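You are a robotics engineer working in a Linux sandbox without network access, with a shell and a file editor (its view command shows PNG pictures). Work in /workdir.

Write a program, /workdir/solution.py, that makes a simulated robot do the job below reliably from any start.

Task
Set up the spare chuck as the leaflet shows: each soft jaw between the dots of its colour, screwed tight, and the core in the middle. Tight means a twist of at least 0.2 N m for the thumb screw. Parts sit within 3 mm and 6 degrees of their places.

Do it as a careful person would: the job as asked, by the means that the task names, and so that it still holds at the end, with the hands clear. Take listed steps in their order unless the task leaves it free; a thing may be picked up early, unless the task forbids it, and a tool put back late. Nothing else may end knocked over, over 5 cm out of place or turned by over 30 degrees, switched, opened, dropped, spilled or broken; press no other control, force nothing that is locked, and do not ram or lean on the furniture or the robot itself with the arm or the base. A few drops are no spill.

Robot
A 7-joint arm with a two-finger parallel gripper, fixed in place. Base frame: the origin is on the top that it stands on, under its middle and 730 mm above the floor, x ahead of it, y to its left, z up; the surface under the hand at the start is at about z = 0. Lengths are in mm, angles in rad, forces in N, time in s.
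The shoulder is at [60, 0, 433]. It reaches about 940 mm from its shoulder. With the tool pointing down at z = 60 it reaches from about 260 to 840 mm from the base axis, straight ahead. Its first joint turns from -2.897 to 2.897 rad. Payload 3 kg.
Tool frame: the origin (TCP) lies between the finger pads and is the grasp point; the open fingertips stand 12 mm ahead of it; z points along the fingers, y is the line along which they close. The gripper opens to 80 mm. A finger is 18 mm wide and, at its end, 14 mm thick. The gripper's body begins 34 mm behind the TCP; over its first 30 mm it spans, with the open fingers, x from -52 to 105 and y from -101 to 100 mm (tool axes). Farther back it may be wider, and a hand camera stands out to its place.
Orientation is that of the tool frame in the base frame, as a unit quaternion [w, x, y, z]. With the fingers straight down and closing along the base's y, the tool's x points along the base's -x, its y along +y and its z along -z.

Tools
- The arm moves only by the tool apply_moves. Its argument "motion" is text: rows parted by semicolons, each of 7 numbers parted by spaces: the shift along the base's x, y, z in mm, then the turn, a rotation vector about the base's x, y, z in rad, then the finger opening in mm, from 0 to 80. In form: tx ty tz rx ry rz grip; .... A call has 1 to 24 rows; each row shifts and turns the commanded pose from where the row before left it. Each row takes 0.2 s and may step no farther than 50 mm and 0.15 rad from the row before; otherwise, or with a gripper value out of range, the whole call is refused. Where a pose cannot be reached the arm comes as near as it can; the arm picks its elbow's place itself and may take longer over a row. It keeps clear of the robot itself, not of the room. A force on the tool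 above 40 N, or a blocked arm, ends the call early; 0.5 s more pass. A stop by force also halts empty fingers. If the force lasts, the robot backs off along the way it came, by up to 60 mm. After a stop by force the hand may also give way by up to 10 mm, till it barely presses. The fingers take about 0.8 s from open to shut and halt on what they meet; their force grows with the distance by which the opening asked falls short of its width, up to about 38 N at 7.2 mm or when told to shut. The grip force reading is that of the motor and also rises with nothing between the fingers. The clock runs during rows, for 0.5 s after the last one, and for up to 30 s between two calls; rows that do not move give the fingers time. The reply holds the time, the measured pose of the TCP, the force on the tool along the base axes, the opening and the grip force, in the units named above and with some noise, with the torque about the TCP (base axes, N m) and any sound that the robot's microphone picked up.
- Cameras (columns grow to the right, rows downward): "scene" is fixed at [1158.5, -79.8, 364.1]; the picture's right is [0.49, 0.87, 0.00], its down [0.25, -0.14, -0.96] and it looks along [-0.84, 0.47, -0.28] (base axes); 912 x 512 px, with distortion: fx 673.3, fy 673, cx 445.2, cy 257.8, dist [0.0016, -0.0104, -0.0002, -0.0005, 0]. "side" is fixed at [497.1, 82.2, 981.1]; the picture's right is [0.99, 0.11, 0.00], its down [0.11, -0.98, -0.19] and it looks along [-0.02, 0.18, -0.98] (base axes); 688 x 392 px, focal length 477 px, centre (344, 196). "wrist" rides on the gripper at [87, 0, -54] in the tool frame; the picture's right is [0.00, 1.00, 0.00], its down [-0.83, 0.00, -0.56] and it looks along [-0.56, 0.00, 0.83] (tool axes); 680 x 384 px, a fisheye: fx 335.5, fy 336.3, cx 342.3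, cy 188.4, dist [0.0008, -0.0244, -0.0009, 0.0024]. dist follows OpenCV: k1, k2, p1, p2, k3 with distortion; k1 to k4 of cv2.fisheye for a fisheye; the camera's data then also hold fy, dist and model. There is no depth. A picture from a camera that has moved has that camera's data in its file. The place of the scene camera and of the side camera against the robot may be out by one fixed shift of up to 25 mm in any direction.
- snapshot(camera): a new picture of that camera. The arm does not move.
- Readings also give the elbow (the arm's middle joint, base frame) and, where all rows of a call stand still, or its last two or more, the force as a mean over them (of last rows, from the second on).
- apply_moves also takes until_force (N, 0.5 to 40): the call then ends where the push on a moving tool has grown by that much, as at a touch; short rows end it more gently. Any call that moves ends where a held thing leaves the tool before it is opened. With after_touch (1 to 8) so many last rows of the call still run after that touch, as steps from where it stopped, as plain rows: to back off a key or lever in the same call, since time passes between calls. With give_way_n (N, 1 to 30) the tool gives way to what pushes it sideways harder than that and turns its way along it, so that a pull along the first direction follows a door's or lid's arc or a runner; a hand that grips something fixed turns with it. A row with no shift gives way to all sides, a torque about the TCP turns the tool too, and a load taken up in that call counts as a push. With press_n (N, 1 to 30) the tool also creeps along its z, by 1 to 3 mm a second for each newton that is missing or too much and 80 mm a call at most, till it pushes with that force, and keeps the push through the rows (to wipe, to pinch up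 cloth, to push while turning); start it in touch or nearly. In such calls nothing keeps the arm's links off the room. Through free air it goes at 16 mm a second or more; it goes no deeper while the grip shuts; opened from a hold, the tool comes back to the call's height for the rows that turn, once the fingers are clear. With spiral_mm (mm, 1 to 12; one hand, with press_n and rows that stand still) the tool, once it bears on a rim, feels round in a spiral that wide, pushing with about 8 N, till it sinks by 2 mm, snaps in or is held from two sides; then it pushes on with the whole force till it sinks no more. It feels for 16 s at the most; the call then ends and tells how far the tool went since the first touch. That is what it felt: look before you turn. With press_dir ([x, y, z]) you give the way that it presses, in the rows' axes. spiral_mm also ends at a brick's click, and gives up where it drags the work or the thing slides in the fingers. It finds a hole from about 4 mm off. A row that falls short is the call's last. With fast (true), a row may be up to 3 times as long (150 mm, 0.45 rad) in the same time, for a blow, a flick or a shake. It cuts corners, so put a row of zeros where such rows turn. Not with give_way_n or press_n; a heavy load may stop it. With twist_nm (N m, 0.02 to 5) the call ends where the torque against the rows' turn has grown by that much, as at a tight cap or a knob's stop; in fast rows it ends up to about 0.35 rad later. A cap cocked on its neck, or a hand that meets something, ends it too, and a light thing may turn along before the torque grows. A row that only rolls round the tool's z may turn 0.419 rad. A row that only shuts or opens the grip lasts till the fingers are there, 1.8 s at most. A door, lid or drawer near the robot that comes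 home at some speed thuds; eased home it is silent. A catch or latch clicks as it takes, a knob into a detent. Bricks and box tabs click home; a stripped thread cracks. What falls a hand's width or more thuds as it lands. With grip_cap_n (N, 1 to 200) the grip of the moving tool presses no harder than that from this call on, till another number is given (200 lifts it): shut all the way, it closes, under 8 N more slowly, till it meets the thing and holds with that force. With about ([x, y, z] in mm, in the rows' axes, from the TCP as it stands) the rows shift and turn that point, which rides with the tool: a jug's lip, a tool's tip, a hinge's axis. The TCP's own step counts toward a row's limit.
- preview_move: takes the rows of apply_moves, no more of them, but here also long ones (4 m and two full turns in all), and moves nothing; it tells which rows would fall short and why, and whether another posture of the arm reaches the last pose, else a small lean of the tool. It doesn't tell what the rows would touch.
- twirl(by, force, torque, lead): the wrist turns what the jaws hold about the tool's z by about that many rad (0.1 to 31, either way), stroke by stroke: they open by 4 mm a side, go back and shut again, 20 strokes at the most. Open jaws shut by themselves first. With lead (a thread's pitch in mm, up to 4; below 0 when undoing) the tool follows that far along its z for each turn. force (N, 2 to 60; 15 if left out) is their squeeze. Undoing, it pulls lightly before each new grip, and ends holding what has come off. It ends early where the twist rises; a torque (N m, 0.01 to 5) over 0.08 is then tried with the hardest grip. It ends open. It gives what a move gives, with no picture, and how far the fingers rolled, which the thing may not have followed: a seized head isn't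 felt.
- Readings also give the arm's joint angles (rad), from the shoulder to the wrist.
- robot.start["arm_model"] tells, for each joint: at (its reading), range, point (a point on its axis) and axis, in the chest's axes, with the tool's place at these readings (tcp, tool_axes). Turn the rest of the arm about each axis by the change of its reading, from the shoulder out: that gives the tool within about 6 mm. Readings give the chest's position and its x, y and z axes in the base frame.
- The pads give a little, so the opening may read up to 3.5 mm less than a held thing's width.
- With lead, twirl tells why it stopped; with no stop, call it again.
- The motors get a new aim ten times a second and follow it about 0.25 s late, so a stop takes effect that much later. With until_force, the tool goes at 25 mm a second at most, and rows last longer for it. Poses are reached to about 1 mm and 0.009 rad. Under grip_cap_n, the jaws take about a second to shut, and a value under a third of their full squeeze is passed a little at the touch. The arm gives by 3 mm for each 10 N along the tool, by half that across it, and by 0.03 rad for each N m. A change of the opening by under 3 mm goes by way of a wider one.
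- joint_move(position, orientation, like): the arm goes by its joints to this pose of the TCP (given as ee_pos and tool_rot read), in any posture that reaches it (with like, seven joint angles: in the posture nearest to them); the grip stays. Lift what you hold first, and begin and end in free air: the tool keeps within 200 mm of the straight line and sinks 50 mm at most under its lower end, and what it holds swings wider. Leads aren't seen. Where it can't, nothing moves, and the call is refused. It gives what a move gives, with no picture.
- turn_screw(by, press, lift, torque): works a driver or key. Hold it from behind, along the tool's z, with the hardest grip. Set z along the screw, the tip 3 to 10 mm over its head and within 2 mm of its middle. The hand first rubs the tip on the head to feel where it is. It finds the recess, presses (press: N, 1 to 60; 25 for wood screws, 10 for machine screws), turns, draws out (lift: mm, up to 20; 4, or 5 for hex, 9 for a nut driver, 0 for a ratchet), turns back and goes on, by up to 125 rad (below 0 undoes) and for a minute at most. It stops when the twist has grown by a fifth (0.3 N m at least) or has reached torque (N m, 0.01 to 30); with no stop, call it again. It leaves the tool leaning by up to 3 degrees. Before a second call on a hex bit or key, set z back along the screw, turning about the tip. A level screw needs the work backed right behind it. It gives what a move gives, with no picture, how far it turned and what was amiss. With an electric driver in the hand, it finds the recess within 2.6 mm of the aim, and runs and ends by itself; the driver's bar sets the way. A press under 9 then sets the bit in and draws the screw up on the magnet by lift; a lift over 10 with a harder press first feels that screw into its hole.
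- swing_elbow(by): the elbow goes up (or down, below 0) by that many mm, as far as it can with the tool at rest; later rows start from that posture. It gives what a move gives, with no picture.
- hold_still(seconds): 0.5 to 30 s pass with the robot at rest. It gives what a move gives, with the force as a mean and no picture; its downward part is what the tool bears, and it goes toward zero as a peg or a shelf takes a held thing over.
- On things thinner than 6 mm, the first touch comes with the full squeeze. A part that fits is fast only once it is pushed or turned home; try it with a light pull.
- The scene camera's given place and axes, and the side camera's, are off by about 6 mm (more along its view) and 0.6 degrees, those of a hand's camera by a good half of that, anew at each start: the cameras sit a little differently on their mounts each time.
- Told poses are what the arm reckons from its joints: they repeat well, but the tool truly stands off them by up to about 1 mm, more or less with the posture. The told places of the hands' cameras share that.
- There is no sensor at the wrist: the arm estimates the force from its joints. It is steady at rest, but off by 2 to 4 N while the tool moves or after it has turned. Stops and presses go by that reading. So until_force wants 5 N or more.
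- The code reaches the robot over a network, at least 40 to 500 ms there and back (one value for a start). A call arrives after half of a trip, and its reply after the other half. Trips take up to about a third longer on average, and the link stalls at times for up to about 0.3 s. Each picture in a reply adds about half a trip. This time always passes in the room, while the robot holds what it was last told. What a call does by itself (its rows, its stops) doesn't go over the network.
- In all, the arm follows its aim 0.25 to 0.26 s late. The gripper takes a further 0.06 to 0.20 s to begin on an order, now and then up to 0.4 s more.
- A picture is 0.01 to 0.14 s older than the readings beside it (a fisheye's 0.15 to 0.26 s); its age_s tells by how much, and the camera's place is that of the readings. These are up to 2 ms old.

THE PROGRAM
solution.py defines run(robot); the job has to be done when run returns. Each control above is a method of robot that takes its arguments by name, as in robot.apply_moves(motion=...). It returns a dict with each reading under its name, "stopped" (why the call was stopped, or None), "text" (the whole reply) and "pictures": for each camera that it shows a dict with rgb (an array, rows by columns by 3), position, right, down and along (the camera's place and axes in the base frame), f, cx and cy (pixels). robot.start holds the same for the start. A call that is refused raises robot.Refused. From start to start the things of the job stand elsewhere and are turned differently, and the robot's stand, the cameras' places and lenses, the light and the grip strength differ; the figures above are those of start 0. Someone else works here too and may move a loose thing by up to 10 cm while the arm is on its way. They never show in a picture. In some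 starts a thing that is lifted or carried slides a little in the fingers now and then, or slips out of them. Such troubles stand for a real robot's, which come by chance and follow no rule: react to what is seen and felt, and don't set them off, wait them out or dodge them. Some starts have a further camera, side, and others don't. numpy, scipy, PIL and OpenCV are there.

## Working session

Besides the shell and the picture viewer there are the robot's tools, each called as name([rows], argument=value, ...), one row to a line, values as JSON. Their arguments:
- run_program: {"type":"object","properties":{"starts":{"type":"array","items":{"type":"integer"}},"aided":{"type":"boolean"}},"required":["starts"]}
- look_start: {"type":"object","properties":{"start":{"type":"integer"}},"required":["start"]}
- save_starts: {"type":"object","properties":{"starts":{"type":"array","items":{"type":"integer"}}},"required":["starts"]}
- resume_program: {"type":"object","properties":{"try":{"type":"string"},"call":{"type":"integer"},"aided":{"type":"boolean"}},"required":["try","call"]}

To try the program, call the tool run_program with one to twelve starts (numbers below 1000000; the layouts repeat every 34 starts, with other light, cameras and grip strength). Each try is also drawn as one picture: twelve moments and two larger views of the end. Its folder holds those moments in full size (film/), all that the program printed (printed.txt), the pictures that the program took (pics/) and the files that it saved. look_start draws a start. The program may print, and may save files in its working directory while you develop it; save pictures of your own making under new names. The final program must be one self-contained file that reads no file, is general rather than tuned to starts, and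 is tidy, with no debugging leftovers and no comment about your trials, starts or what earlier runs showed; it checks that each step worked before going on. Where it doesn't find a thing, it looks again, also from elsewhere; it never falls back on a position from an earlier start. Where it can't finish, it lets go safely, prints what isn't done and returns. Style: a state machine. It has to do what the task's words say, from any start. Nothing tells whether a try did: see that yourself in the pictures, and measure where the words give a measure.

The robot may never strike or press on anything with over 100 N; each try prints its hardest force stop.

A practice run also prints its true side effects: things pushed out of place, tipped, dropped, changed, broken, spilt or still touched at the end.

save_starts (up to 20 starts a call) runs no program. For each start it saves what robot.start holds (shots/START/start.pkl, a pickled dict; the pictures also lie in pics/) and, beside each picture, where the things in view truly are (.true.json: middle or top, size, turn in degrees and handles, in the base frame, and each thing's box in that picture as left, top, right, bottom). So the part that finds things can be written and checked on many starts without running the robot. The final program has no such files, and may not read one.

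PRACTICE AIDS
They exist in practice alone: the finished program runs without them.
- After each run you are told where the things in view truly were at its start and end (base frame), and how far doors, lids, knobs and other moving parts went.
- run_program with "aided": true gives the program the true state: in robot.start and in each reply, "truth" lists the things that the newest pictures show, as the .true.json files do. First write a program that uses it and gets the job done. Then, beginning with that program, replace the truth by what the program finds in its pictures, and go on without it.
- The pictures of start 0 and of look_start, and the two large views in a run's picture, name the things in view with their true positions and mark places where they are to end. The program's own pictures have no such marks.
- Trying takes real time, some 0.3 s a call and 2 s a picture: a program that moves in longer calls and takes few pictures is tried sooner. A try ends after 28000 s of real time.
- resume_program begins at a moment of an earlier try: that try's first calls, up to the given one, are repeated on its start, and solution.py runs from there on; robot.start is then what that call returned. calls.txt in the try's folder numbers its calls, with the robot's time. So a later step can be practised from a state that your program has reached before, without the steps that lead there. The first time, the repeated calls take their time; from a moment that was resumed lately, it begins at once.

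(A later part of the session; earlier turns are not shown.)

```bash
cd /workdir; md5sum solution.py final_v2.py; wc -l solution.py; ls runs | tail -15; ls runs/032_start217 runs/032_start217/film | head -60
```

```text
5bed940b28b4256cd364dd000822f946  solution.py
5bed940b28b4256cd364dd000822f946  final_v2.py
2154 solution.py
031_start121
031_start127
031_start133
032_start216
032_start217
032_start218
032_start219
032_start220
032_start221
032_start222
032_start223
032_start224
032_start225
032_start226
032_start227
runs/032_start217:
calls.txt
film
film.png
pics
printed.txt
solution.py

runs/032_start217/film:
00_0s.png
01_25s.png
02_72s.png
03_96s.png
04_123s.png
05_179s.png
06_225s.png
07_317s.png
08_443s.png
09_673s.png
10_1046s.png
11_1148s.png
```

View /workdir/runs/032_start217/film.png

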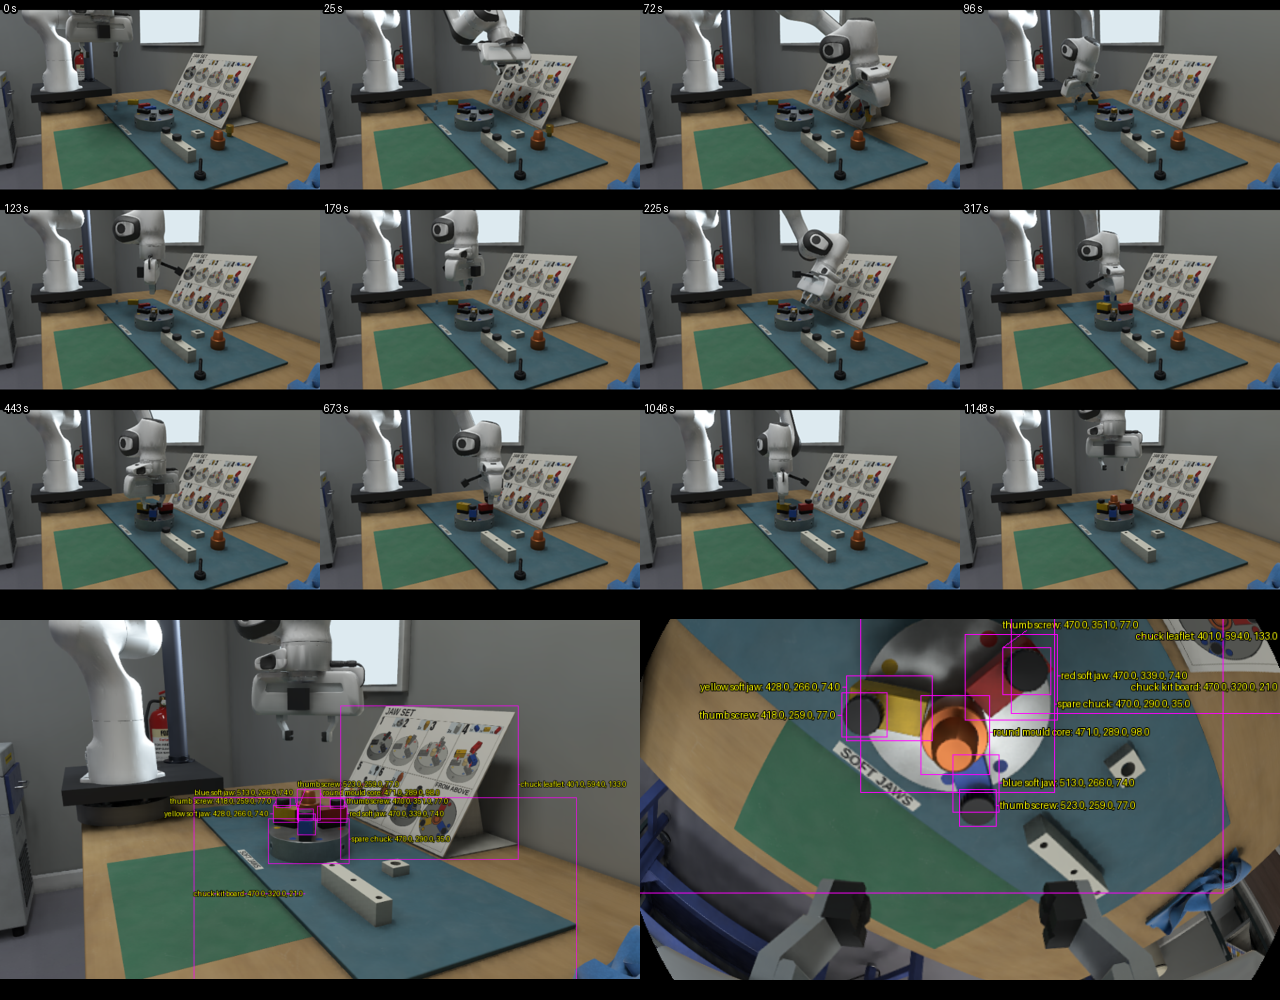

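run_program(starts=[228,229,230,231,232,233,234,235,236,237,238,239], aided=false)

```text
start 228: the program ran to its end; ended at 1224 s after 439 calls; force stops 0; side effects: none; picture: runs/033_start228/film.png
truly, at the start (base frame, mm): depth stop middle [240.0, -243.0, 28.0], turned 141.0 degrees; tenon block middle [678.0, 283.0, 19.0], turned -93.0 degrees; red soft jaw middle [646.0, 153.0, 20.0], turned -45.0 degrees; tenon block middle [718.0, 117.0, 19.0], turned -175.0 degrees; yellow soft jaw middle [754.0, 263.0, 20.0], turned 161.0 degrees; tenon block middle [478.0, 276.0, 11.0], turned 168.0 degrees; blue soft jaw middle [597.0, 84.0, 20.0], turned -59.0 degrees; round mould core middle [304.0, -219.0, 35.0], turned -135.0 degrees; thumb screw middle [290.0, -64.0, 33.0], turned -135.0 degrees; thumb screw middle [244.0, -110.0, 33.0], turned -135.0 degrees; thumb screw middle [198.0, -156.0, 33.0], turned -135.0 degrees; spare chuck middle [438.0, 28.0, 35.0], turned -135.0 degrees; chuck kit board middle [460.0, 7.0, 21.0], turned -135.0 degrees; chuck leaflet middle [671.0, -175.0, 133.0], turned -135.0 degrees
truly, at the end (base frame, mm): depth stop middle [438.0, 28.0, 52.0], turned 155.0 degrees; tenon block middle [463.0, 2.0, 63.0], turned -136.0 degrees; red soft jaw middle [472.0, -8.0, 74.0], turned -45.0 degrees; tenon block middle [448.0, 63.0, 63.0], turned -16.0 degrees; yellow soft jaw middle [451.0, 75.0, 74.0], turned 75.0 degrees; blue soft jaw middle [390.0, 15.0, 74.0], turned -166.0 degrees; round mould core middle [438.0, 28.0, 98.0], turned -31.0 degrees; thumb screw middle [454.0, 87.0, 78.0], turned 86.0 degrees; thumb screw middle [379.0, 13.0, 77.0], turned 145.0 degrees; thumb screw middle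 [481.0, -16.0, 77.0], turned 106.0 degrees; spare chuck middle [438.0, 28.0, 35.0], turned -136.0 degrees; chuck kit board middle [460.0, 7.0, 21.0], turned -135.0 degrees; chuck leaflet middle [671.0, -175.0, 133.0], turned -135.0 degrees
depth stop: in place
tenon block at yellow: in place
tenon block at red: in place
tenon block at blue: in place
red soft jaw: in place
yellow soft jaw: in place
blue soft jaw: in place
thumb screw at blue: in place
thumb screw at blue: tight
thumb screw at yellow: in place
thumb screw at yellow: tight
thumb screw at red: in place
thumb screw at red: tight
core: in place
The chuck is set up.

start 229: the program ran to its end; ended at 1054 s after 435 calls; force stops 0; side effects: none; picture: runs/033_start229/film.png
truly, at the start (base frame, mm): depth stop middle [354.0, -174.0, 28.0], turned -107.0 degrees; tenon block middle [648.0, 0.0, 19.0], turned 31.0 degrees; red soft jaw middle [650.0, 163.0, 20.0], turned -152.0 degrees; tenon block middle [552.0, 167.0, 19.0], turned 80.0 degrees; yellow soft jaw middle [692.0, 199.0, 20.0], turned -45.0 degrees; tenon block middle [748.0, 237.0, 19.0], turned -4.0 degrees; blue soft jaw middle [583.0, 72.0, 20.0], turned 79.0 degrees; round mould core middle [304.0, -219.0, 35.0], turned -135.0 degrees; thumb screw middle [290.0, -64.0, 33.0], turned -135.0 degrees; thumb screw middle [244.0, -110.0, 33.0], turned -135.0 degrees; thumb screw middle [198.0, -156.0, 33.0], turned -135.0 degrees; spare chuck middle [438.0, 28.0, 35.0], turned -135.0 degrees; chuck kit board middle [460.0, 7.0, 21.0], turned -135.0 degrees; chuck leaflet middle [652.0, -186.0, 133.0], turned -135.0 degrees
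truly, at the end (base frame, mm): depth stop middle [438.0, 28.0, 52.0], turned -122.0 degrees; tenon block middle [465.0, 2.0, 63.0], turned 45.0 degrees; red soft jaw middle [473.0, -7.0, 74.0], turned -46.0 degrees; tenon block middle [448.0, 63.0, 63.0], turned 75.0 degrees; yellow soft jaw middle [452.0, 75.0, 74.0], turned 75.0 degrees; tenon block middle [403.0, 18.0, 63.0], turned 15.0 degrees; blue soft jaw middle [391.0, 15.0, 74.0], turned -165.0 degrees; round mould core middle [439.0, 28.0, 98.0], turned -30.0 degrees; thumb screw middle [454.0, 87.0, 77.0], turned -156.0 degrees; thumb screw middle [379.0, 12.0, 77.0], turned -144.0 degrees; thumb screw middle [481.0, -15.0, 77.0], turned 111.0 degrees; spare chuck middle [438.0, 28.0, 35.0], turned -135.0 degrees; chuck kit board middle [460.0, 7.0, 21.0], turned -135.0 degrees; chuck leaflet middle [652.0, -186.0, 133.0], turned -135.0 degrees
depth stop: in place
tenon block at yellow: in place
tenon block at red: in place
tenon block at blue: in place
red soft jaw: in place
yellow soft jaw: in place
blue soft jaw: in place
thumb screw at blue: in place
thumb screw at blue: tight
thumb screw at yellow: in place
thumb screw at yellow: tight
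thumb screw at red: in place
thumb screw at red: tight
core: in place
The chuck is set up.

start 230: the program ran to its end; ended at 1218 s after 462 calls; force stops 0; side effects: none; picture: runs/033_start230/film.png
truly, at the start (base frame, mm): depth stop middle [774.0, 455.0, 28.0], turned -59.0 degrees; tenon block middle [574.0, 181.0, 19.0], turned 48.0 degrees; red soft jaw middle [241.0, 359.0, 20.0], turned 91.0 degrees; tenon block middle [400.0, 150.0, 11.0], turned -3.0 degrees; yellow soft jaw middle [170.0, 348.0, 20.0], turned 90.0 degrees; tenon block middle [184.0, 141.0, 11.0], turned 54.0 degrees; blue soft jaw middle [300.0, 348.0, 20.0], turned 90.0 degrees; round mould core middle [732.0, 389.0, 35.0], turned 134.0 degrees; thumb screw middle [640.0, 250.0, 33.0], turned 0.0 degrees; thumb screw middle [705.0, 250.0, 33.0], turned 0.0 degrees; thumb screw middle [764.0, 267.0, 33.0], turned -27.0 degrees; chuck leaflet middle [470.0, 593.0, 133.0], turned 0.0 degrees
truly, at the end (base frame, mm): depth stop middle [470.0, 289.0, 52.0], turned 180.0 degrees; tenon block middle [438.0, 272.0, 63.0], turned 120.0 degrees; red soft jaw middle [470.0, 339.0, 74.0], turned 91.0 degrees; tenon block middle [502.0, 271.0, 63.0], turned 60.0 degrees; yellow soft jaw middle [427.0, 265.0, 74.0], turned -150.0 degrees; tenon block middle [470.0, 327.0, 63.0], turned 90.0 degrees; blue soft jaw middle [513.0, 265.0, 74.0], turned -30.0 degrees; round mould core middle [470.0, 289.0, 98.0], turned 29.0 degrees; thumb screw middle [417.0, 259.0, 77.0], turned 11.0 degrees; thumb screw middle [470.0, 351.0, 77.0], turned -44.0 degrees; thumb screw middle [523.0, 259.0, 77.0], turned 6.0 degrees; spare chuck middle [470.0, 290.0, 35.0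], turned 0.0 degrees; chuck kit board middle [470.0, 320.0, 21.0], turned 0.0 degrees; chuck leaflet middle [470.0, 593.0, 133.0], turned 0.0 degrees
depth stop: in place
tenon block at blue: in place
tenon block at yellow: in place
tenon block at red: in place
red soft jaw: in place
yellow soft jaw: in place
blue soft jaw: in place
thumb screw at blue: in place
thumb screw at blue: tight
thumb screw at red: in place
thumb screw at red: tight
thumb screw at yellow: in place
thumb screw at yellow: tight
core: in place
The chuck is set up.

start 231: the program ran to its end; ended at 1122 s after 438 calls; force stops 0; side effects: none; picture: runs/033_start231/film.png
truly, at the start (base frame, mm): depth stop middle [726.0, 303.0, 28.0], turned -131.0 degrees; tenon block middle [74.0, 344.0, 19.0], turned 152.0 degrees; red soft jaw middle [235.0, 348.0, 20.0], turned 90.0 degrees; tenon block middle [175.0, 290.0, 19.0], turned -48.0 degrees; yellow soft jaw middle [170.0, 348.0, 20.0], turned 90.0 degrees; tenon block middle [231.0, 398.0, 19.0], turned -20.0 degrees; blue soft jaw middle [301.0, 347.0, 20.0], turned -26.0 degrees; round mould core middle [740.0, 370.0, 35.0], turned 0.0 degrees; thumb screw middle [640.0, 250.0, 33.0], turned 0.0 degrees; thumb screw middle [705.0, 250.0, 33.0], turned 0.0 degrees; thumb screw middle [787.0, 234.0, 33.0], turned 57.0 degrees; spare chuck middle [470.0, 290.0, 35.0], turned 0.0 degrees; chuck kit board middle [470.0, 320.0, 21.0], turned 0.0 degrees
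truly, at the end (base frame, mm): depth stop middle [470.0, 290.0, 52.0], turned -104.0 degrees; tenon block middle [470.0, 326.0, 63.0], turned 90.0 degrees; red soft jaw middle [470.0, 338.0, 74.0], turned 90.0 degrees; tenon block middle [502.0, 271.0, 63.0], turned -120.0 degrees; yellow soft jaw middle [428.0, 265.0, 74.0], turned -150.0 degrees; tenon block middle [438.0, 271.0, 63.0], turned -60.0 degrees; blue soft jaw middle [512.0, 265.0, 74.0], turned -30.0 degrees; round mould core middle [469.0, 289.0, 98.0], turned -103.0 degrees; thumb screw middle [417.0, 259.0, 77.0], turned -5.0 degrees; thumb screw middle [470.0, 350.0, 77.0], turned -61.0 degrees; thumb screw middle [523.0, 259.0, 77.0], turned 16.0 degrees; spare chuck middle [470.0, 289.0, 35.0], turned 0.0 degrees; chuck kit board middle [470.0, 320.0, 21.0], turned 0.0 degrees; chuck leaflet middle [473.0, 603.0, 133.0], turned 0.0 degrees
depth stop: in place
tenon block at blue: in place
tenon block at yellow: in place
tenon block at red: in place
red soft jaw: in place
yellow soft jaw: in place
blue soft jaw: in place
the thumb screw has slid in the fingers
insert: the thumb screw at blue does not go in
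thumb screw at blue: in place
thumb screw at blue: tight
thumb screw at red: in place
thumb screw at red: tight
thumb screw at yellow: in place
thumb screw at yellow: tight
core: in place
The chuck is set up.

start 232: the program ran to its end; ended at 1179 s after 439 calls; force stops 0; side effects: none; picture: runs/033_start232/film.png
truly, at the start (base frame, mm): depth stop middle [415.0, 334.0, 28.0], turned -104.0 degrees; tenon block middle [167.0, 289.0, 19.0], turned 159.0 degrees; red soft jaw middle [359.0, 672.0, 20.0], turned -143.0 degrees; tenon block middle [217.0, 612.0, 19.0], turned -121.0 degrees; yellow soft jaw middle [360.0, 771.0, 20.0], turned -114.0 degrees; tenon block middle [466.0, 488.0, 19.0], turned -67.0 degrees; blue soft jaw middle [348.0, 569.0, 20.0], turned 0.0 degrees; round mould core middle [350.0, 151.0, 35.0], turned 108.0 degrees; thumb screw middle [266.0, 244.0, 33.0], turned -162.0 degrees; thumb screw middle [250.0, 195.0, 33.0], turned -90.0 degrees; thumb screw middle [250.0, 130.0, 33.0], turned -90.0 degrees; spare chuck middle [290.0, 430.0, 35.0], turned -90.0 degrees; chuck kit board middle [320.0, 430.0, 21.0], turned -90.0 degrees; chuck leaflet middle [593.0, 430.0, 133.0], turned -90.0 degrees
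truly, at the end (base frame, mm): depth stop middle [290.0, 429.0, 52.0], turned -89.0 degrees; tenon block middle [272.0, 461.0, 63.0], turned 29.0 degrees; red soft jaw middle [340.0, 430.0, 74.0], turned 0.0 degrees; tenon block middle [327.0, 430.0, 63.0], turned -180.0 degrees; yellow soft jaw middle [265.0, 472.0, 74.0], turned 119.0 degrees; tenon block middle [272.0, 398.0, 63.0], turned 150.0 degrees; blue soft jaw middle [266.0, 387.0, 74.0], turned -120.0 degrees; round mould core middle [291.0, 429.0, 98.0], turned -176.0 degrees; thumb screw middle [351.0, 429.0, 77.0], turned -97.0 degrees; thumb screw middle [260.0, 482.0, 77.0], turned -126.0 degrees; thumb screw middle [260.0, 377.0, 77.0], turned -98.0 degrees; spare chuck middle [290.0, 429.0, 35.0], turned -90.0 degrees; chuck kit board middle [320.0, 430.0, 21.0], turned -90.0 degrees; chuck leaflet middle [593.0, 430.0, 133.0], turned -90.0 degrees
depth stop: in place
tenon block at yellow: in place
tenon block at red: in place
tenon block at blue: in place
yellow soft jaw: in place
blue soft jaw: in place
red soft jaw: in place
thumb screw at red: in place
thumb screw at red: tight
thumb screw at yellow: in place
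thumb screw at yellow: tight
thumb screw at blue: in place
thumb screw at blue: tight
core: in place
The chuck is set up.

start 233: the program ran to its end; ended at 1151 s after 442 calls; force stops 0; side effects: none; picture: runs/033_start233/film.png
truly, at the start (base frame, mm): depth stop middle [653.0, 337.0, 28.0], turned 123.0 degrees; tenon block middle [151.0, 208.0, 19.0], turned 112.0 degrees; red soft jaw middle [235.0, 348.0, 20.0], turned 90.0 degrees; tenon block middle [357.0, 467.0, 19.0], turned -18.0 degrees; yellow soft jaw middle [85.0, 357.0, 20.0], turned -129.0 degrees; tenon block middle [253.0, 449.0, 19.0], turned 66.0 degrees; blue soft jaw middle [330.0, 338.0, 20.0], turned -62.0 degrees; round mould core middle [740.0, 370.0, 35.0], turned 0.0 degrees; thumb screw middle [640.0, 250.0, 33.0], turned 0.0 degrees; thumb screw middle [705.0, 250.0, 33.0], turned 0.0 degrees; thumb screw middle [776.0, 268.0, 33.0], turned 60.0 degrees; spare chuck middle [470.0, 290.0, 35.0], turned 0.0 degrees; chuck leaflet middle [470.0, 593.0, 133.0], turned 0.0 degrees; chuck kit board middle [470.0, 320.0, 21.0], turned 0.0 degrees
truly, at the end (base frame, mm): depth stop middle [470.0, 289.0, 52.0], turned -178.0 degrees; tenon block middle [502.0, 271.0, 63.0], turned 60.0 degrees; red soft jaw middle [471.0, 338.0, 74.0], turned 90.0 degrees; tenon block middle [471.0, 326.0, 63.0], turned 0.0 degrees; yellow soft jaw middle [427.0, 264.0, 74.0], turned -150.0 degrees; tenon block middle [438.0, 271.0, 63.0], turned -150.0 degrees; blue soft jaw middle [513.0, 266.0, 74.0], turned -30.0 degrees; round mould core middle [470.0, 289.0, 98.0], turned -89.0 degrees; thumb screw middle [417.0, 259.0, 77.0], turned 10.0 degrees; thumb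 screw middle [470.0, 350.0, 77.0], turned -35.0 degrees; thumb screw middle [523.0, 259.0, 77.0], turned 129.0 degrees; spare chuck middle [470.0, 289.0, 35.0], turned 0.0 degrees; chuck kit board middle [470.0, 320.0, 21.0], turned 0.0 degrees; chuck leaflet middle [470.0, 593.0, 133.0], turned 0.0 degrees
depth stop: in place
tenon block at yellow: in place
tenon block at red: in place
tenon block at blue: in place
red soft jaw: in place
yellow soft jaw: in place
blue soft jaw: in place
the thumb screw has slid in the fingers
insert: the thumb screw at blue does not go in
thumb screw at blue: in place
thumb screw at blue: tight
thumb screw at red: in place
thumb screw at red: tight
thumb screw at yellow: in place
thumb screw at yellow: tight
core: in place
The chuck is set up.

start 234: the program ran to its end; ended at 1423 s after 519 calls; force stops 0; side effects: none; picture: runs/033_start234/film.png
truly, at the start (base frame, mm): depth stop middle [427.0, 277.0, 28.0], turned -10.0 degrees; tenon block middle [322.0, 274.0, 19.0], turned -27.0 degrees; red soft jaw middle [348.0, 615.0, 20.0], turned 0.0 degrees; tenon block middle [171.0, 745.0, 19.0], turned 14.0 degrees; yellow soft jaw middle [331.0, 700.0, 20.0], turned 41.0 degrees; tenon block middle [398.0, 403.0, 19.0], turned 136.0 degrees; blue soft jaw middle [348.0, 550.0, 20.0], turned 0.0 degrees; round mould core middle [353.0, 120.0, 35.0], turned 131.0 degrees; thumb screw middle [250.0, 210.0, 33.0], turned -90.0 degrees; thumb screw middle [267.0, 126.0, 33.0], turned 34.0 degrees; thumb screw middle [250.0, 80.0, 33.0], turned -90.0 degrees; chuck leaflet middle [593.0, 380.0, 133.0], turned -90.0 degrees
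truly, at the end (base frame, mm): depth stop middle [291.0, 380.0, 52.0], turned 31.0 degrees; tenon block middle [327.0, 379.0, 63.0], turned -90.0 degrees; red soft jaw middle [340.0, 379.0, 74.0], turned 0.0 degrees; tenon block middle [272.0, 348.0, 63.0], turned 60.0 degrees; yellow soft jaw middle [266.0, 422.0, 74.0], turned 120.0 degrees; tenon block middle [272.0, 411.0, 63.0], turned -150.0 degrees; blue soft jaw middle [266.0, 337.0, 74.0], turned -120.0 degrees; round mould core middle [291.0, 380.0, 98.0], turned -33.0 degrees; thumb screw middle [351.0, 379.0, 77.0], turned 0.0 degrees; thumb screw middle [260.0, 327.0, 77.0], turned 68.0 degrees; thumb screw middle [260.0, 432.0, 77.0], turned 54.0 degrees; spare chuck middle [290.0, 379.0, 35.0], turned -90.0 degrees; chuck kit board middle [320.0, 380.0, 21.0], turned -90.0 degrees; chuck leaflet middle [593.0, 380.0, 133.0], turned -90.0 degrees
depth stop: in place
tenon block at yellow: in place
tenon block at red: in place
tenon block at blue: in place
red soft jaw: in place
pick: the fingers are 21 mm apart, not on the yellow soft jaw
yellow soft jaw: in place
blue soft jaw: in place
thumb screw at blue: in place
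thumb screw at blue: tight
thumb screw at yellow: in place
thumb screw at yellow: tight
insert: a move was stopped: the held thing left the tool; the commanded pose is now the measured one
insert: the thumb screw at red does not go in
insert: the thumb screw at red does not go in
thumb screw at red: in place
thumb screw at red: tight
core: in place
The chuck is set up.

start 235: the program ran to its end; ended at 1211 s after 433 calls; force stops 0; side effects: none; picture: runs/033_start235/film.png
truly, at the start (base frame, mm): depth stop middle [556.0, 310.0, 28.0], turned -142.0 degrees; tenon block middle [402.0, 86.0, 19.0], turned -171.0 degrees; red soft jaw middle [331.0, 241.0, 20.0], turned -156.0 degrees; tenon block middle [483.0, 326.0, 19.0], turned -14.0 degrees; yellow soft jaw middle [248.0, 236.0, 20.0], turned 23.0 degrees; tenon block middle [332.0, 133.0, 19.0], turned -6.0 degrees; blue soft jaw middle [400.0, 248.0, 20.0], turned 90.0 degrees; round mould core middle [840.0, 270.0, 35.0], turned 0.0 degrees; thumb screw middle [740.0, 150.0, 33.0], turned 0.0 degrees; thumb screw middle [805.0, 150.0, 33.0], turned 0.0 degrees; thumb screw middle [860.0, 132.0, 33.0], turned -169.0 degrees; spare chuck middle [570.0, 190.0, 35.0], turned 0.0 degrees; chuck kit board middle [570.0, 220.0, 21.0], turned 0.0 degrees; chuck leaflet middle [570.0, 492.0, 133.0], turned 0.0 degrees
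truly, at the end (base frame, mm): depth stop middle [570.0, 189.0, 52.0], turned 158.0 degrees; red soft jaw middle [570.0, 238.0, 74.0], turned 90.0 degrees; tenon block middle [570.0, 226.0, 63.0], turned 0.0 degrees; yellow soft jaw middle [527.0, 164.0, 74.0], turned -151.0 degrees; tenon block middle [601.0, 171.0, 63.0], turned -30.0 degrees; blue soft jaw middle [612.0, 165.0, 74.0], turned -30.0 degrees; round mould core middle [570.0, 189.0, 98.0], turned -104.0 degrees; thumb screw middle [517.0, 159.0, 77.0], turned -22.0 degrees; thumb screw middle [570.0, 250.0, 77.0], turned -35.0 degrees; thumb screw middle [622.0, 158.0, 77.0], turned 155.0 degrees; spare chuck middle [570.0, 189.0, 35.0], turned 0.0 degrees; chuck kit board middle [570.0, 220.0, 21.0], turned 0.0 degrees; chuck leaflet middle [570.0, 492.0, 133.0], turned 0.0 degrees
depth stop: in place
tenon block at blue: in place
tenon block at red: in place
tenon block at yellow: in place
red soft jaw: in place
yellow soft jaw: in place
blue soft jaw: in place
thumb screw at blue: in place
thumb screw at blue: tight
thumb screw at red: in place
thumb screw at red: tight
thumb screw at yellow: in place
thumb screw at yellow: tight
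core: in place
The chuck is set up.

start 236: the program ran to its end; ended at 1202 s after 471 calls; force stops 0; side effects: none; picture: runs/033_start236/film.png
truly, at the start (base frame, mm): depth stop middle [690.0, 254.0, 28.0], turned 138.0 degrees; tenon block middle [195.0, 301.0, 19.0], turned -16.0 degrees; red soft jaw middle [335.0, 248.0, 20.0], turned 90.0 degrees; tenon block middle [288.0, 303.0, 19.0], turned -93.0 degrees; yellow soft jaw middle [248.0, 229.0, 20.0], turned 161.0 degrees; tenon block middle [186.0, 210.0, 19.0], turned -43.0 degrees; blue soft jaw middle [415.0, 231.0, 20.0], turned -172.0 degrees; round mould core middle [827.0, 264.0, 35.0], turned 30.0 degrees; thumb screw middle [740.0, 150.0, 33.0], turned 0.0 degrees; thumb screw middle [805.0, 150.0, 33.0], turned 0.0 degrees; thumb screw middle [874.0, 134.0, 33.0], turned 19.0 degrees
truly, at the end (base frame, mm): depth stop middle [570.0, 189.0, 52.0], turned 63.0 degrees; tenon block middle [537.0, 171.0, 63.0], turned 120.0 degrees; red soft jaw middle [570.0, 238.0, 74.0], turned 90.0 degrees; tenon block middle [570.0, 226.0, 63.0], turned 180.0 degrees; yellow soft jaw middle [527.0, 165.0, 74.0], turned -150.0 degrees; tenon block middle [602.0, 171.0, 63.0], turned -120.0 degrees; blue soft jaw middle [612.0, 165.0, 74.0], turned -30.0 degrees; round mould core middle [570.0, 189.0, 98.0], turned -74.0 degrees; thumb screw middle [517.0, 159.0, 77.0], turned -23.0 degrees; thumb screw middle [570.0, 251.0, 77.0], turned -51.0 degrees; thumb screw middle [622.0, 159.0, 77.0], turned 117.0 degrees; spare chuck middle [570.0, 190.0, 35.0], turned 0.0 degrees; chuck kit board middle [570.0, 220.0, 21.0], turned 0.0 degrees; chuck leaflet middle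 [570.0, 493.0, 133.0], turned 0.0 degrees
depth stop: in place
the tenon block has slid in the fingers
insert: the tenon block is held by too little to be pushed in
tenon block at blue: in place
tenon block at red: in place
tenon block at yellow: in place
red soft jaw: in place
yellow soft jaw: in place
blue soft jaw: in place
thumb screw at blue: in place
thumb screw at blue: tight
thumb screw at red: in place
thumb screw at red: tight
thumb screw at yellow: in place
thumb screw at yellow: tight
core: in place
The chuck is set up.

start 237: the program ran to its end; ended at 1206 s after 507 calls; force stops 0; side effects: none; picture: runs/033_start237/film.png
truly, at the start (base frame, mm): depth stop middle [713.0, 102.0, 28.0], turned 128.0 degrees; tenon block middle [383.0, 306.0, 19.0], turned 159.0 degrees; red soft jaw middle [335.0, 248.0, 20.0], turned 90.0 degrees; tenon block middle [377.0, 333.0, 19.0], turned 87.0 degrees; yellow soft jaw middle [250.0, 233.0, 20.0], turned -21.0 degrees; tenon block middle [442.0, 235.0, 19.0], turned 121.0 degrees; blue soft jaw middle [400.0, 248.0, 20.0], turned 90.0 degrees; round mould core middle [840.0, 270.0, 35.0], turned 0.0 degrees; thumb screw middle [657.0, 148.0, 32.0], turned -79.0 degrees; thumb screw middle [805.0, 150.0, 33.0], turned 0.0 degrees; thumb screw middle [870.0, 150.0, 33.0], turned 0.0 degrees; chuck leaflet middle [570.0, 492.0, 133.0], turned 0.0 degrees
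truly, at the end (base frame, mm): depth stop middle [570.0, 189.0, 52.0], turned -156.0 degrees; tenon block middle [570.0, 226.0, 63.0], turned 179.0 degrees; red soft jaw middle [570.0, 239.0, 74.0], turned 89.0 degrees; tenon block middle [538.0, 171.0, 63.0], turned 29.0 degrees; yellow soft jaw middle [527.0, 165.0, 74.0], turned -150.0 degrees; tenon block middle [602.0, 171.0, 63.0], turned 60.0 degrees; blue soft jaw middle [612.0, 165.0, 74.0], turned -30.0 degrees; round mould core middle [570.0, 189.0, 98.0], turned -105.0 degrees; thumb screw middle [517.0, 159.0, 77.0], turned -16.0 degrees; thumb screw middle [623.0, 159.0, 77.0], turned -63.0 degrees; thumb screw middle [570.0, 251.0, 77.0], turned -44.0 degrees; spare chuck middle [570.0, 190.0, 35.0], turned 0.0 degrees; chuck kit board middle [570.0, 220.0, 21.0], turned 0.0 degrees; chuck leaflet middle [570.0, 492.0, 133.0], turned 0.0 degrees
depth stop: in place
tenon block at blue: in place
tenon block at red: in place
tenon block at yellow: in place
insert: a move was stopped: the held thing left the tool; the commanded pose is now the measured one
red soft jaw: in place
yellow soft jaw: in place
the blue soft jaw has slid in the fingers
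blue soft jaw: in place
thumb screw at blue: in place
thumb screw at blue: tight
thumb screw at red: in place
thumb screw at red: tight
thumb screw at yellow: in place
thumb screw at yellow: tight
core: in place
The chuck is set up.

start 238: the program ran to its end; ended at 1538 s after 631 calls; force stops 0; side effects: none; picture: runs/033_start238/film.png
truly, at the start (base frame, mm): depth stop middle [714.0, 424.0, 28.0], turned 119.0 degrees; tenon block middle [434.0, 145.0, 11.0], turned -151.0 degrees; red soft jaw middle [222.0, 347.0, 20.0], turned -126.0 degrees; tenon block middle [105.0, 332.0, 19.0], turned -16.0 degrees; yellow soft jaw middle [170.0, 348.0, 20.0], turned 90.0 degrees; tenon block middle [294.0, 138.0, 6.0], turned -10.0 degrees; blue soft jaw middle [343.0, 366.0, 20.0], turned 67.0 degrees; round mould core middle [740.0, 370.0, 35.0], turned 0.0 degrees; thumb screw middle [640.0, 250.0, 33.0], turned 0.0 degrees; thumb screw middle [705.0, 250.0, 33.0], turned 0.0 degrees; thumb screw middle [770.0, 250.0, 33.0], turned 0.0 degrees; spare chuck middle [470.0, 290.0, 35.0], turned 0.0 degrees; chuck kit board middle [470.0, 320.0, 21.0], turned 0.0 degrees
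truly, at the end (base frame, mm): depth stop middle [470.0, 289.0, 52.0], turned 134.0 degrees; tenon block middle [470.0, 326.0, 63.0], turned 90.0 degrees; red soft jaw middle [470.0, 339.0, 74.0], turned 89.0 degrees; tenon block middle [438.0, 271.0, 63.0], turned -60.0 degrees; yellow soft jaw middle [428.0, 265.0, 74.0], turned -149.0 degrees; tenon block middle [502.0, 271.0, 63.0], turned 60.0 degrees; blue soft jaw middle [513.0, 265.0, 74.0], turned -30.0 degrees; round mould core middle [470.0, 290.0, 98.0], turned 150.0 degrees; thumb screw middle [417.0, 259.0, 77.0], turned 36.0 degrees; thumb screw middle [523.0, 259.0, 77.0], turned -61.0 degrees; thumb screw middle [470.0, 350.0, 77.0], turned -54.0 degrees; spare chuck middle [470.0, 289.0, 35.0], turned 0.0 degrees; chuck kit board middle [470.0, 320.0, 21.0], turned 0.0 degrees; chuck leaflet middle [455.0, 592.0, 133.0], turned 0.0 degrees
depth stop: in place
the tenon block has slid in the fingers
insert: the tenon block is held by too little to be pushed in
tenon block at blue: in place
tenon block at yellow: in place
pick: lifting was stopped: stopped in row 9: the held thing left the tool; the commanded pose is now the measured one
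the tenon block has slid in the fingers
insert: the tenon block is held by too little to be pushed in
tenon block at red: in place
red soft jaw: in place
yellow soft jaw: in place
blue soft jaw: in place
thumb screw at blue: in place
thumb screw at blue: tight
thumb screw at red: in place
thumb screw at red: tight
pick: lifting was stopped: stopped in row 7: the held thing left the tool; the commanded pose is now the measured one
thumb screw at yellow: in place
thumb screw at yellow: tight
core: in place
The chuck is set up.

start 239: the program ran to its end; ended at 1370 s after 643 calls; force stops 0; side effects: none; picture: runs/033_start239/film.png
truly, at the start (base frame, mm): depth stop middle [426.0, 118.0, 28.0], turned 133.0 degrees; tenon block middle [414.0, 333.0, 19.0], turned 81.0 degrees; red soft jaw middle [348.0, 665.0, 20.0], turned 0.0 degrees; tenon block middle [297.0, 542.0, 19.0], turned -24.0 degrees; yellow soft jaw middle [348.0, 730.0, 20.0], turned 0.0 degrees; tenon block middle [380.0, 772.0, 19.0], turned 94.0 degrees; blue soft jaw middle [331.0, 601.0, 20.0], turned -147.0 degrees; round mould core middle [370.0, 160.0, 35.0], turned -90.0 degrees; thumb screw middle [250.0, 260.0, 33.0], turned -90.0 degrees; thumb screw middle [267.0, 193.0, 33.0], turned -81.0 degrees; thumb screw middle [250.0, 130.0, 33.0], turned -90.0 degrees; spare chuck middle [290.0, 430.0, 35.0], turned -90.0 degrees; chuck kit board middle [320.0, 430.0, 21.0], turned -90.0 degrees
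truly, at the end (base frame, mm): depth stop middle [290.0, 430.0, 52.0], turned -163.0 degrees; tenon block middle [272.0, 398.0, 63.0], turned -30.0 degrees; red soft jaw middle [340.0, 429.0, 74.0], turned -1.0 degrees; tenon block middle [328.0, 430.0, 63.0], turned -90.0 degrees; yellow soft jaw middle [266.0, 473.0, 74.0], turned 120.0 degrees; tenon block middle [272.0, 462.0, 63.0], turned 120.0 degrees; blue soft jaw middle [265.0, 387.0, 74.0], turned -120.0 degrees; round mould core middle [291.0, 429.0, 98.0], turned -30.0 degrees; thumb screw middle [351.0, 429.0, 77.0], turned 20.0 degrees; thumb screw middle [260.0, 377.0, 77.0], turned -53.0 degrees; thumb screw middle [260.0, 483.0, 77.0], turned -147.0 degrees; spare chuck middle [290.0, 430.0, 35.0], turned -90.0 degrees; chuck kit board middle [320.0, 430.0, 21.0], turned -90.0 degrees; chuck leaflet middle [592.0, 475.0, 133.0], turned -90.0 degrees
depth stop: in place
pick: the fingers are 0 mm apart, not on the tenon block
tenon block at red: in place
tenon block at blue: in place
set_down: a move was stopped: the held thing left the tool; the commanded pose is now the measured one
tenon block at yellow: in place
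insert: a move was stopped: the held thing left the tool; the commanded pose is now the measured one
red soft jaw: in place
pick: the fingers are 0 mm apart, not on the yellow soft jaw
yellow soft jaw: in place
blue soft jaw: in place
thumb screw at blue: in place
thumb screw at blue: tight
pick: lifting was stopped: stopped in row 9: the held thing left the tool; the commanded pose is now the measured one
thumb screw at yellow: in place
thumb screw at yellow: tight
insert: the thumb screw at red does not go in
insert: the thumb screw at red does not go in
insert: the thumb screw at red does not go in
insert: the thumb screw at red does not go in
thumb screw at red: in place
thumb screw at red: tight
core: in place
The chuck is set up.
```

```bash
cd /workdir; grep -n -i "twirl" runs/033_start228/calls.txt | cut -c1-330; echo; grep -n -i "twirl" runs/033_start229/calls.txt | cut -c1-330; echo; tail -n 190 runs/033_start239/calls.txt | cut -c1-210 | head -150
```

```text
247:247 475.2 s twirl
256:256 551.0 s twirl
268:268 638.0 s twirl
318:318 777.1 s twirl
329:329 853.4 s twirl
376:376 996.5 s twirl
387:387 1074.9 s twirl
398:398 1160.7 s twirl

257:257 422.5 s twirl
266:266 496.6 s twirl
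279:279 541.2 s twirl
317:317 656.3 s twirl
326:326 727.4 s twirl
337:337 777.7 s twirl
371:371 891.2 s twirl
380:380 965.1 s twirl
393:393 998.6 s twirl

454 804.2 s snapshot
455 805.5 s apply_moves
456 806.9 s apply_moves
457 871.4 s twirl
458 872.1 s apply_moves
459 873.3 s apply_moves
460 874.3 s apply_moves
461 876.1 s joint_move
462 877.2 s hold_still
463 877.3 s snapshot
464 878.6 s apply_moves
465 879.4 s apply_moves
466 880.1 s apply_moves
467 881.5 s apply_moves
468 946.3 s twirl
469 947.0 s apply_moves
470 948.2 s apply_moves
471 949.2 s apply_moves
472 951.0 s joint_move
473 952.1 s hold_still
474 952.1 s snapshot
475 953.5 s apply_moves
476 954.9 s apply_moves
477 991.2 s twirl
478 992.5 s apply_moves
479 993.6 s apply_moves
480 994.6 s apply_moves
481 997.4 s joint_move
482 998.5 s hold_still
483 998.5 s snapshot
484 1015.2 s apply_moves
485 1017.6 s joint_move
486 1018.6 s hold_still
487 1018.7 s snapshot
488 1020.0 s apply_moves
489 1021.9 s apply_moves
490 1023.1 s apply_moves
491 1023.8 s apply_moves
492 1026.4 s apply_moves
493 1027.6 s joint_move
494 1030.9 s joint_move
495 1032.7 s joint_move
496 1033.7 s hold_still
497 1033.8 s snapshot
498 1035.8 s apply_moves
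499 1037.9 s apply_moves
500 1038.9 s apply_moves
501 1040.0 s apply_moves
502 1041.0 s apply_moves
503 1042.9 s joint_move
504 1044.0 s hold_still
505 1044.0 s snapshot
506 1047.1 s joint_move
507 1048.1 s hold_still
508 1048.2 s snapshot
509 1052.5 s joint_move
510 1053.6 s hold_still
511 1053.6 s snapshot
512 1055.2 s joint_move
513 1056.2 s hold_still
514 1056.3 s snapshot
515 1059.8 s joint_move
516 1060.8 s hold_still
517 1060.9 s snapshot
518 1066.5 s apply_moves
519 1069.8 s joint_move
520 1070.8 s hold_still
521 1070.9 s snapshot
522 1072.2 s apply_moves
523 1072.9 s apply_moves
524 1073.7 s apply_moves
525 1075.7 s apply_moves
526 1076.6 s apply_moves
527 1077.4 s apply_moves
528 1080.0 s apply_moves
529 1085.2 s joint_move
530 1086.2 s hold_still
531 1086.3 s snapshot
532 1088.7 s apply_moves
533 1089.5 s apply_moves
534 1090.2 s apply_moves
535 1091.6 s apply_moves
536 1092.4 s apply_moves
537 1093.5 s apply_moves
538 1094.6 s hold_still
539 1094.7 s snapshot
540 1097.2 s apply_moves
541 1097.9 s apply_moves
542 1098.7 s apply_moves
543 1100.0 s apply_moves
544 1100.8 s apply_moves
545 1102.0 s apply_moves
546 1103.0 s hold_still
547 1103.1 s snapshot
548 1105.5 s apply_moves
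549 1106.3 s apply_moves
550 1107.1 s apply_moves
551 1107.8 s apply_moves
552 1109.2 s apply_moves
553 1110.0 s apply_moves
554 1111.2 s apply_moves
555 1112.2 s hold_still
556 1112.3 s snapshot
557 1114.8 s apply_moves
558 1115.5 s apply_moves
559 1116.3 s apply_moves
560 1117.7 s apply_moves
561 1118.4 s apply_moves
562 1119.6 s apply_moves
563 1120.7 s hold_still
564 1120.7 s snapshot
565 1123.2 s apply_moves
566 1123.9 s apply_moves
567 1124.7 s apply_moves
568 1125.4 s apply_moves
569 1128.0 s apply_moves
570 1129.2 s apply_moves
571 1130.3 s apply_moves
572 1131.3 s apply_moves
573 1133.0 s joint_move
574 1134.0 s hold_still
575 1134.1 s snapshot
576 1135.0 s apply_moves
577 1136.0 s joint_move
578 1137.1 s hold_still
579 1137.1 s snapshot
580 1138.3 s apply_moves
581 1139.6 s apply_moves
582 1206.1 s twirl
583 1206.8 s apply_moves
584 1208.0 s apply_moves
585 1209.0 s apply_moves
586 1212.9 s joint_move
587 1213.9 s hold_still
588 1214.0 s snapshot
589 1215.3 s apply_moves
590 1216.7 s apply_moves
591 1283.9 s twirl
592 1284.7 s apply_moves
593 1285.9 s apply_moves
594 1286.9 s apply_moves
595 1290.8 s joint_move
596 1291.8 s hold_still
597 1291.9 s snapshot
598 1293.2 s apply_moves
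599 1294.8 s apply_moves
600 1295.9 s apply_moves
601 1300.5 s apply_moves
602 1317.2 s twirl
603 1317.9 s apply_moves
```

View /workdir/runs/033_start228/film.png

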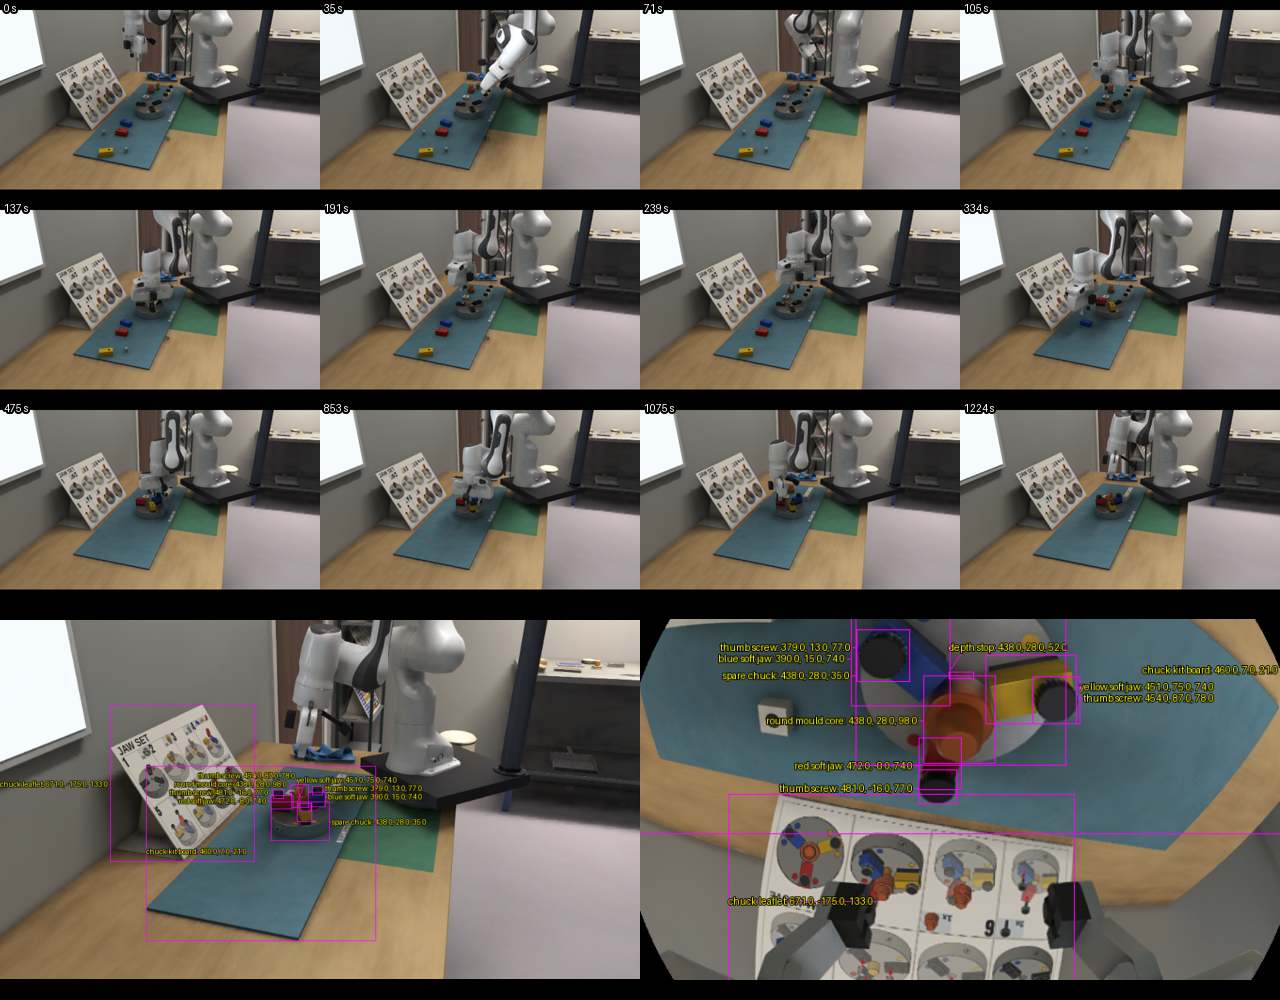

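```bash
cd /workdir; ls src; wc -l src/*; cat cr.py; cat build.sh
```

```text
a_geometry.py
b_kit.py
c_arm.py
d_scene.py
e_pictures.py
f_parts.py
g_motion.py
h_transfers.py
j_job.py
   218 src/a_geometry.py
   122 src/b_kit.py
   101 src/c_arm.py
    83 src/d_scene.py
   272 src/e_pictures.py
   246 src/f_parts.py
   148 src/g_motion.py
   362 src/h_transfers.py
   602 src/j_job.py
  2154 total
"""replay helpers for clean runs"""
from rp import *
class Clean:
    def __init__(s,run):
        s.run=sorted(glob.glob(f'runs/{run}'))[-1]
        s.ids=sorted(int(os.path.basename(f).split('_')[0]) for f in glob.glob(f'{s.run}/pics/*_wrist.png'))[1:]
        s.cal=Calibration(); pics=[];chucks=[]
        p=s.pic(s.ids[0]); 
        for k,az in enumerate(SEARCH_AZIMUTHS):
            f,sc=find_dots(s.pic(s.ids[k]),turn(Z,az)@(450,0,0),600)
            if sc>4: break
        for i in s.ids[k+1:k+6]:
            p=s.pic(i); g,sc=find_dots(p,f[:3,3],130)
            if sc>3.5: pics.append(p); chucks.append(Body(CHUCK,g))
        s.chuck=calibrate(pics,chucks,s.cal)
    def pic(s,i,width=40):
        d=json.load(open(f'{s.run}/pics/{i:03d}_wrist.json')); d['rgb']=np.array(Image.open(f'{s.run}/pics/{i:03d}_wrist.png').convert('RGB'))
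        cam=np.c_[d['right'],d['down'],d['along']]
        R=cam@np.c_[(0,1,0),(-np.cos(CAMERA_SLANT),0,-np.sin(CAMERA_SLANT)),(-np.sin(CAMERA_SLANT),0,np.cos(CAMERA_SLANT))].T
        tool=pose(np.array(d['position'])-R@CAMERA_PLACE,R)
        return Picture(d,s.cal,hand_in_view(tool,width))
    def scene(s,filled=0):
        sc=Scene(); sc.chuck=s.chuck; sc.board=Body(BOARD,s.chuck.pose)
        for q in sc.seats[:filled]: q.filled=True
        return sc
#!/bin/sh
# build.sh [extra files...] : concatenates the modules (and extras) into solution.py
cat src/[a-z]_*.py > lib.py && cat lib.py "$@" > solution.py
```

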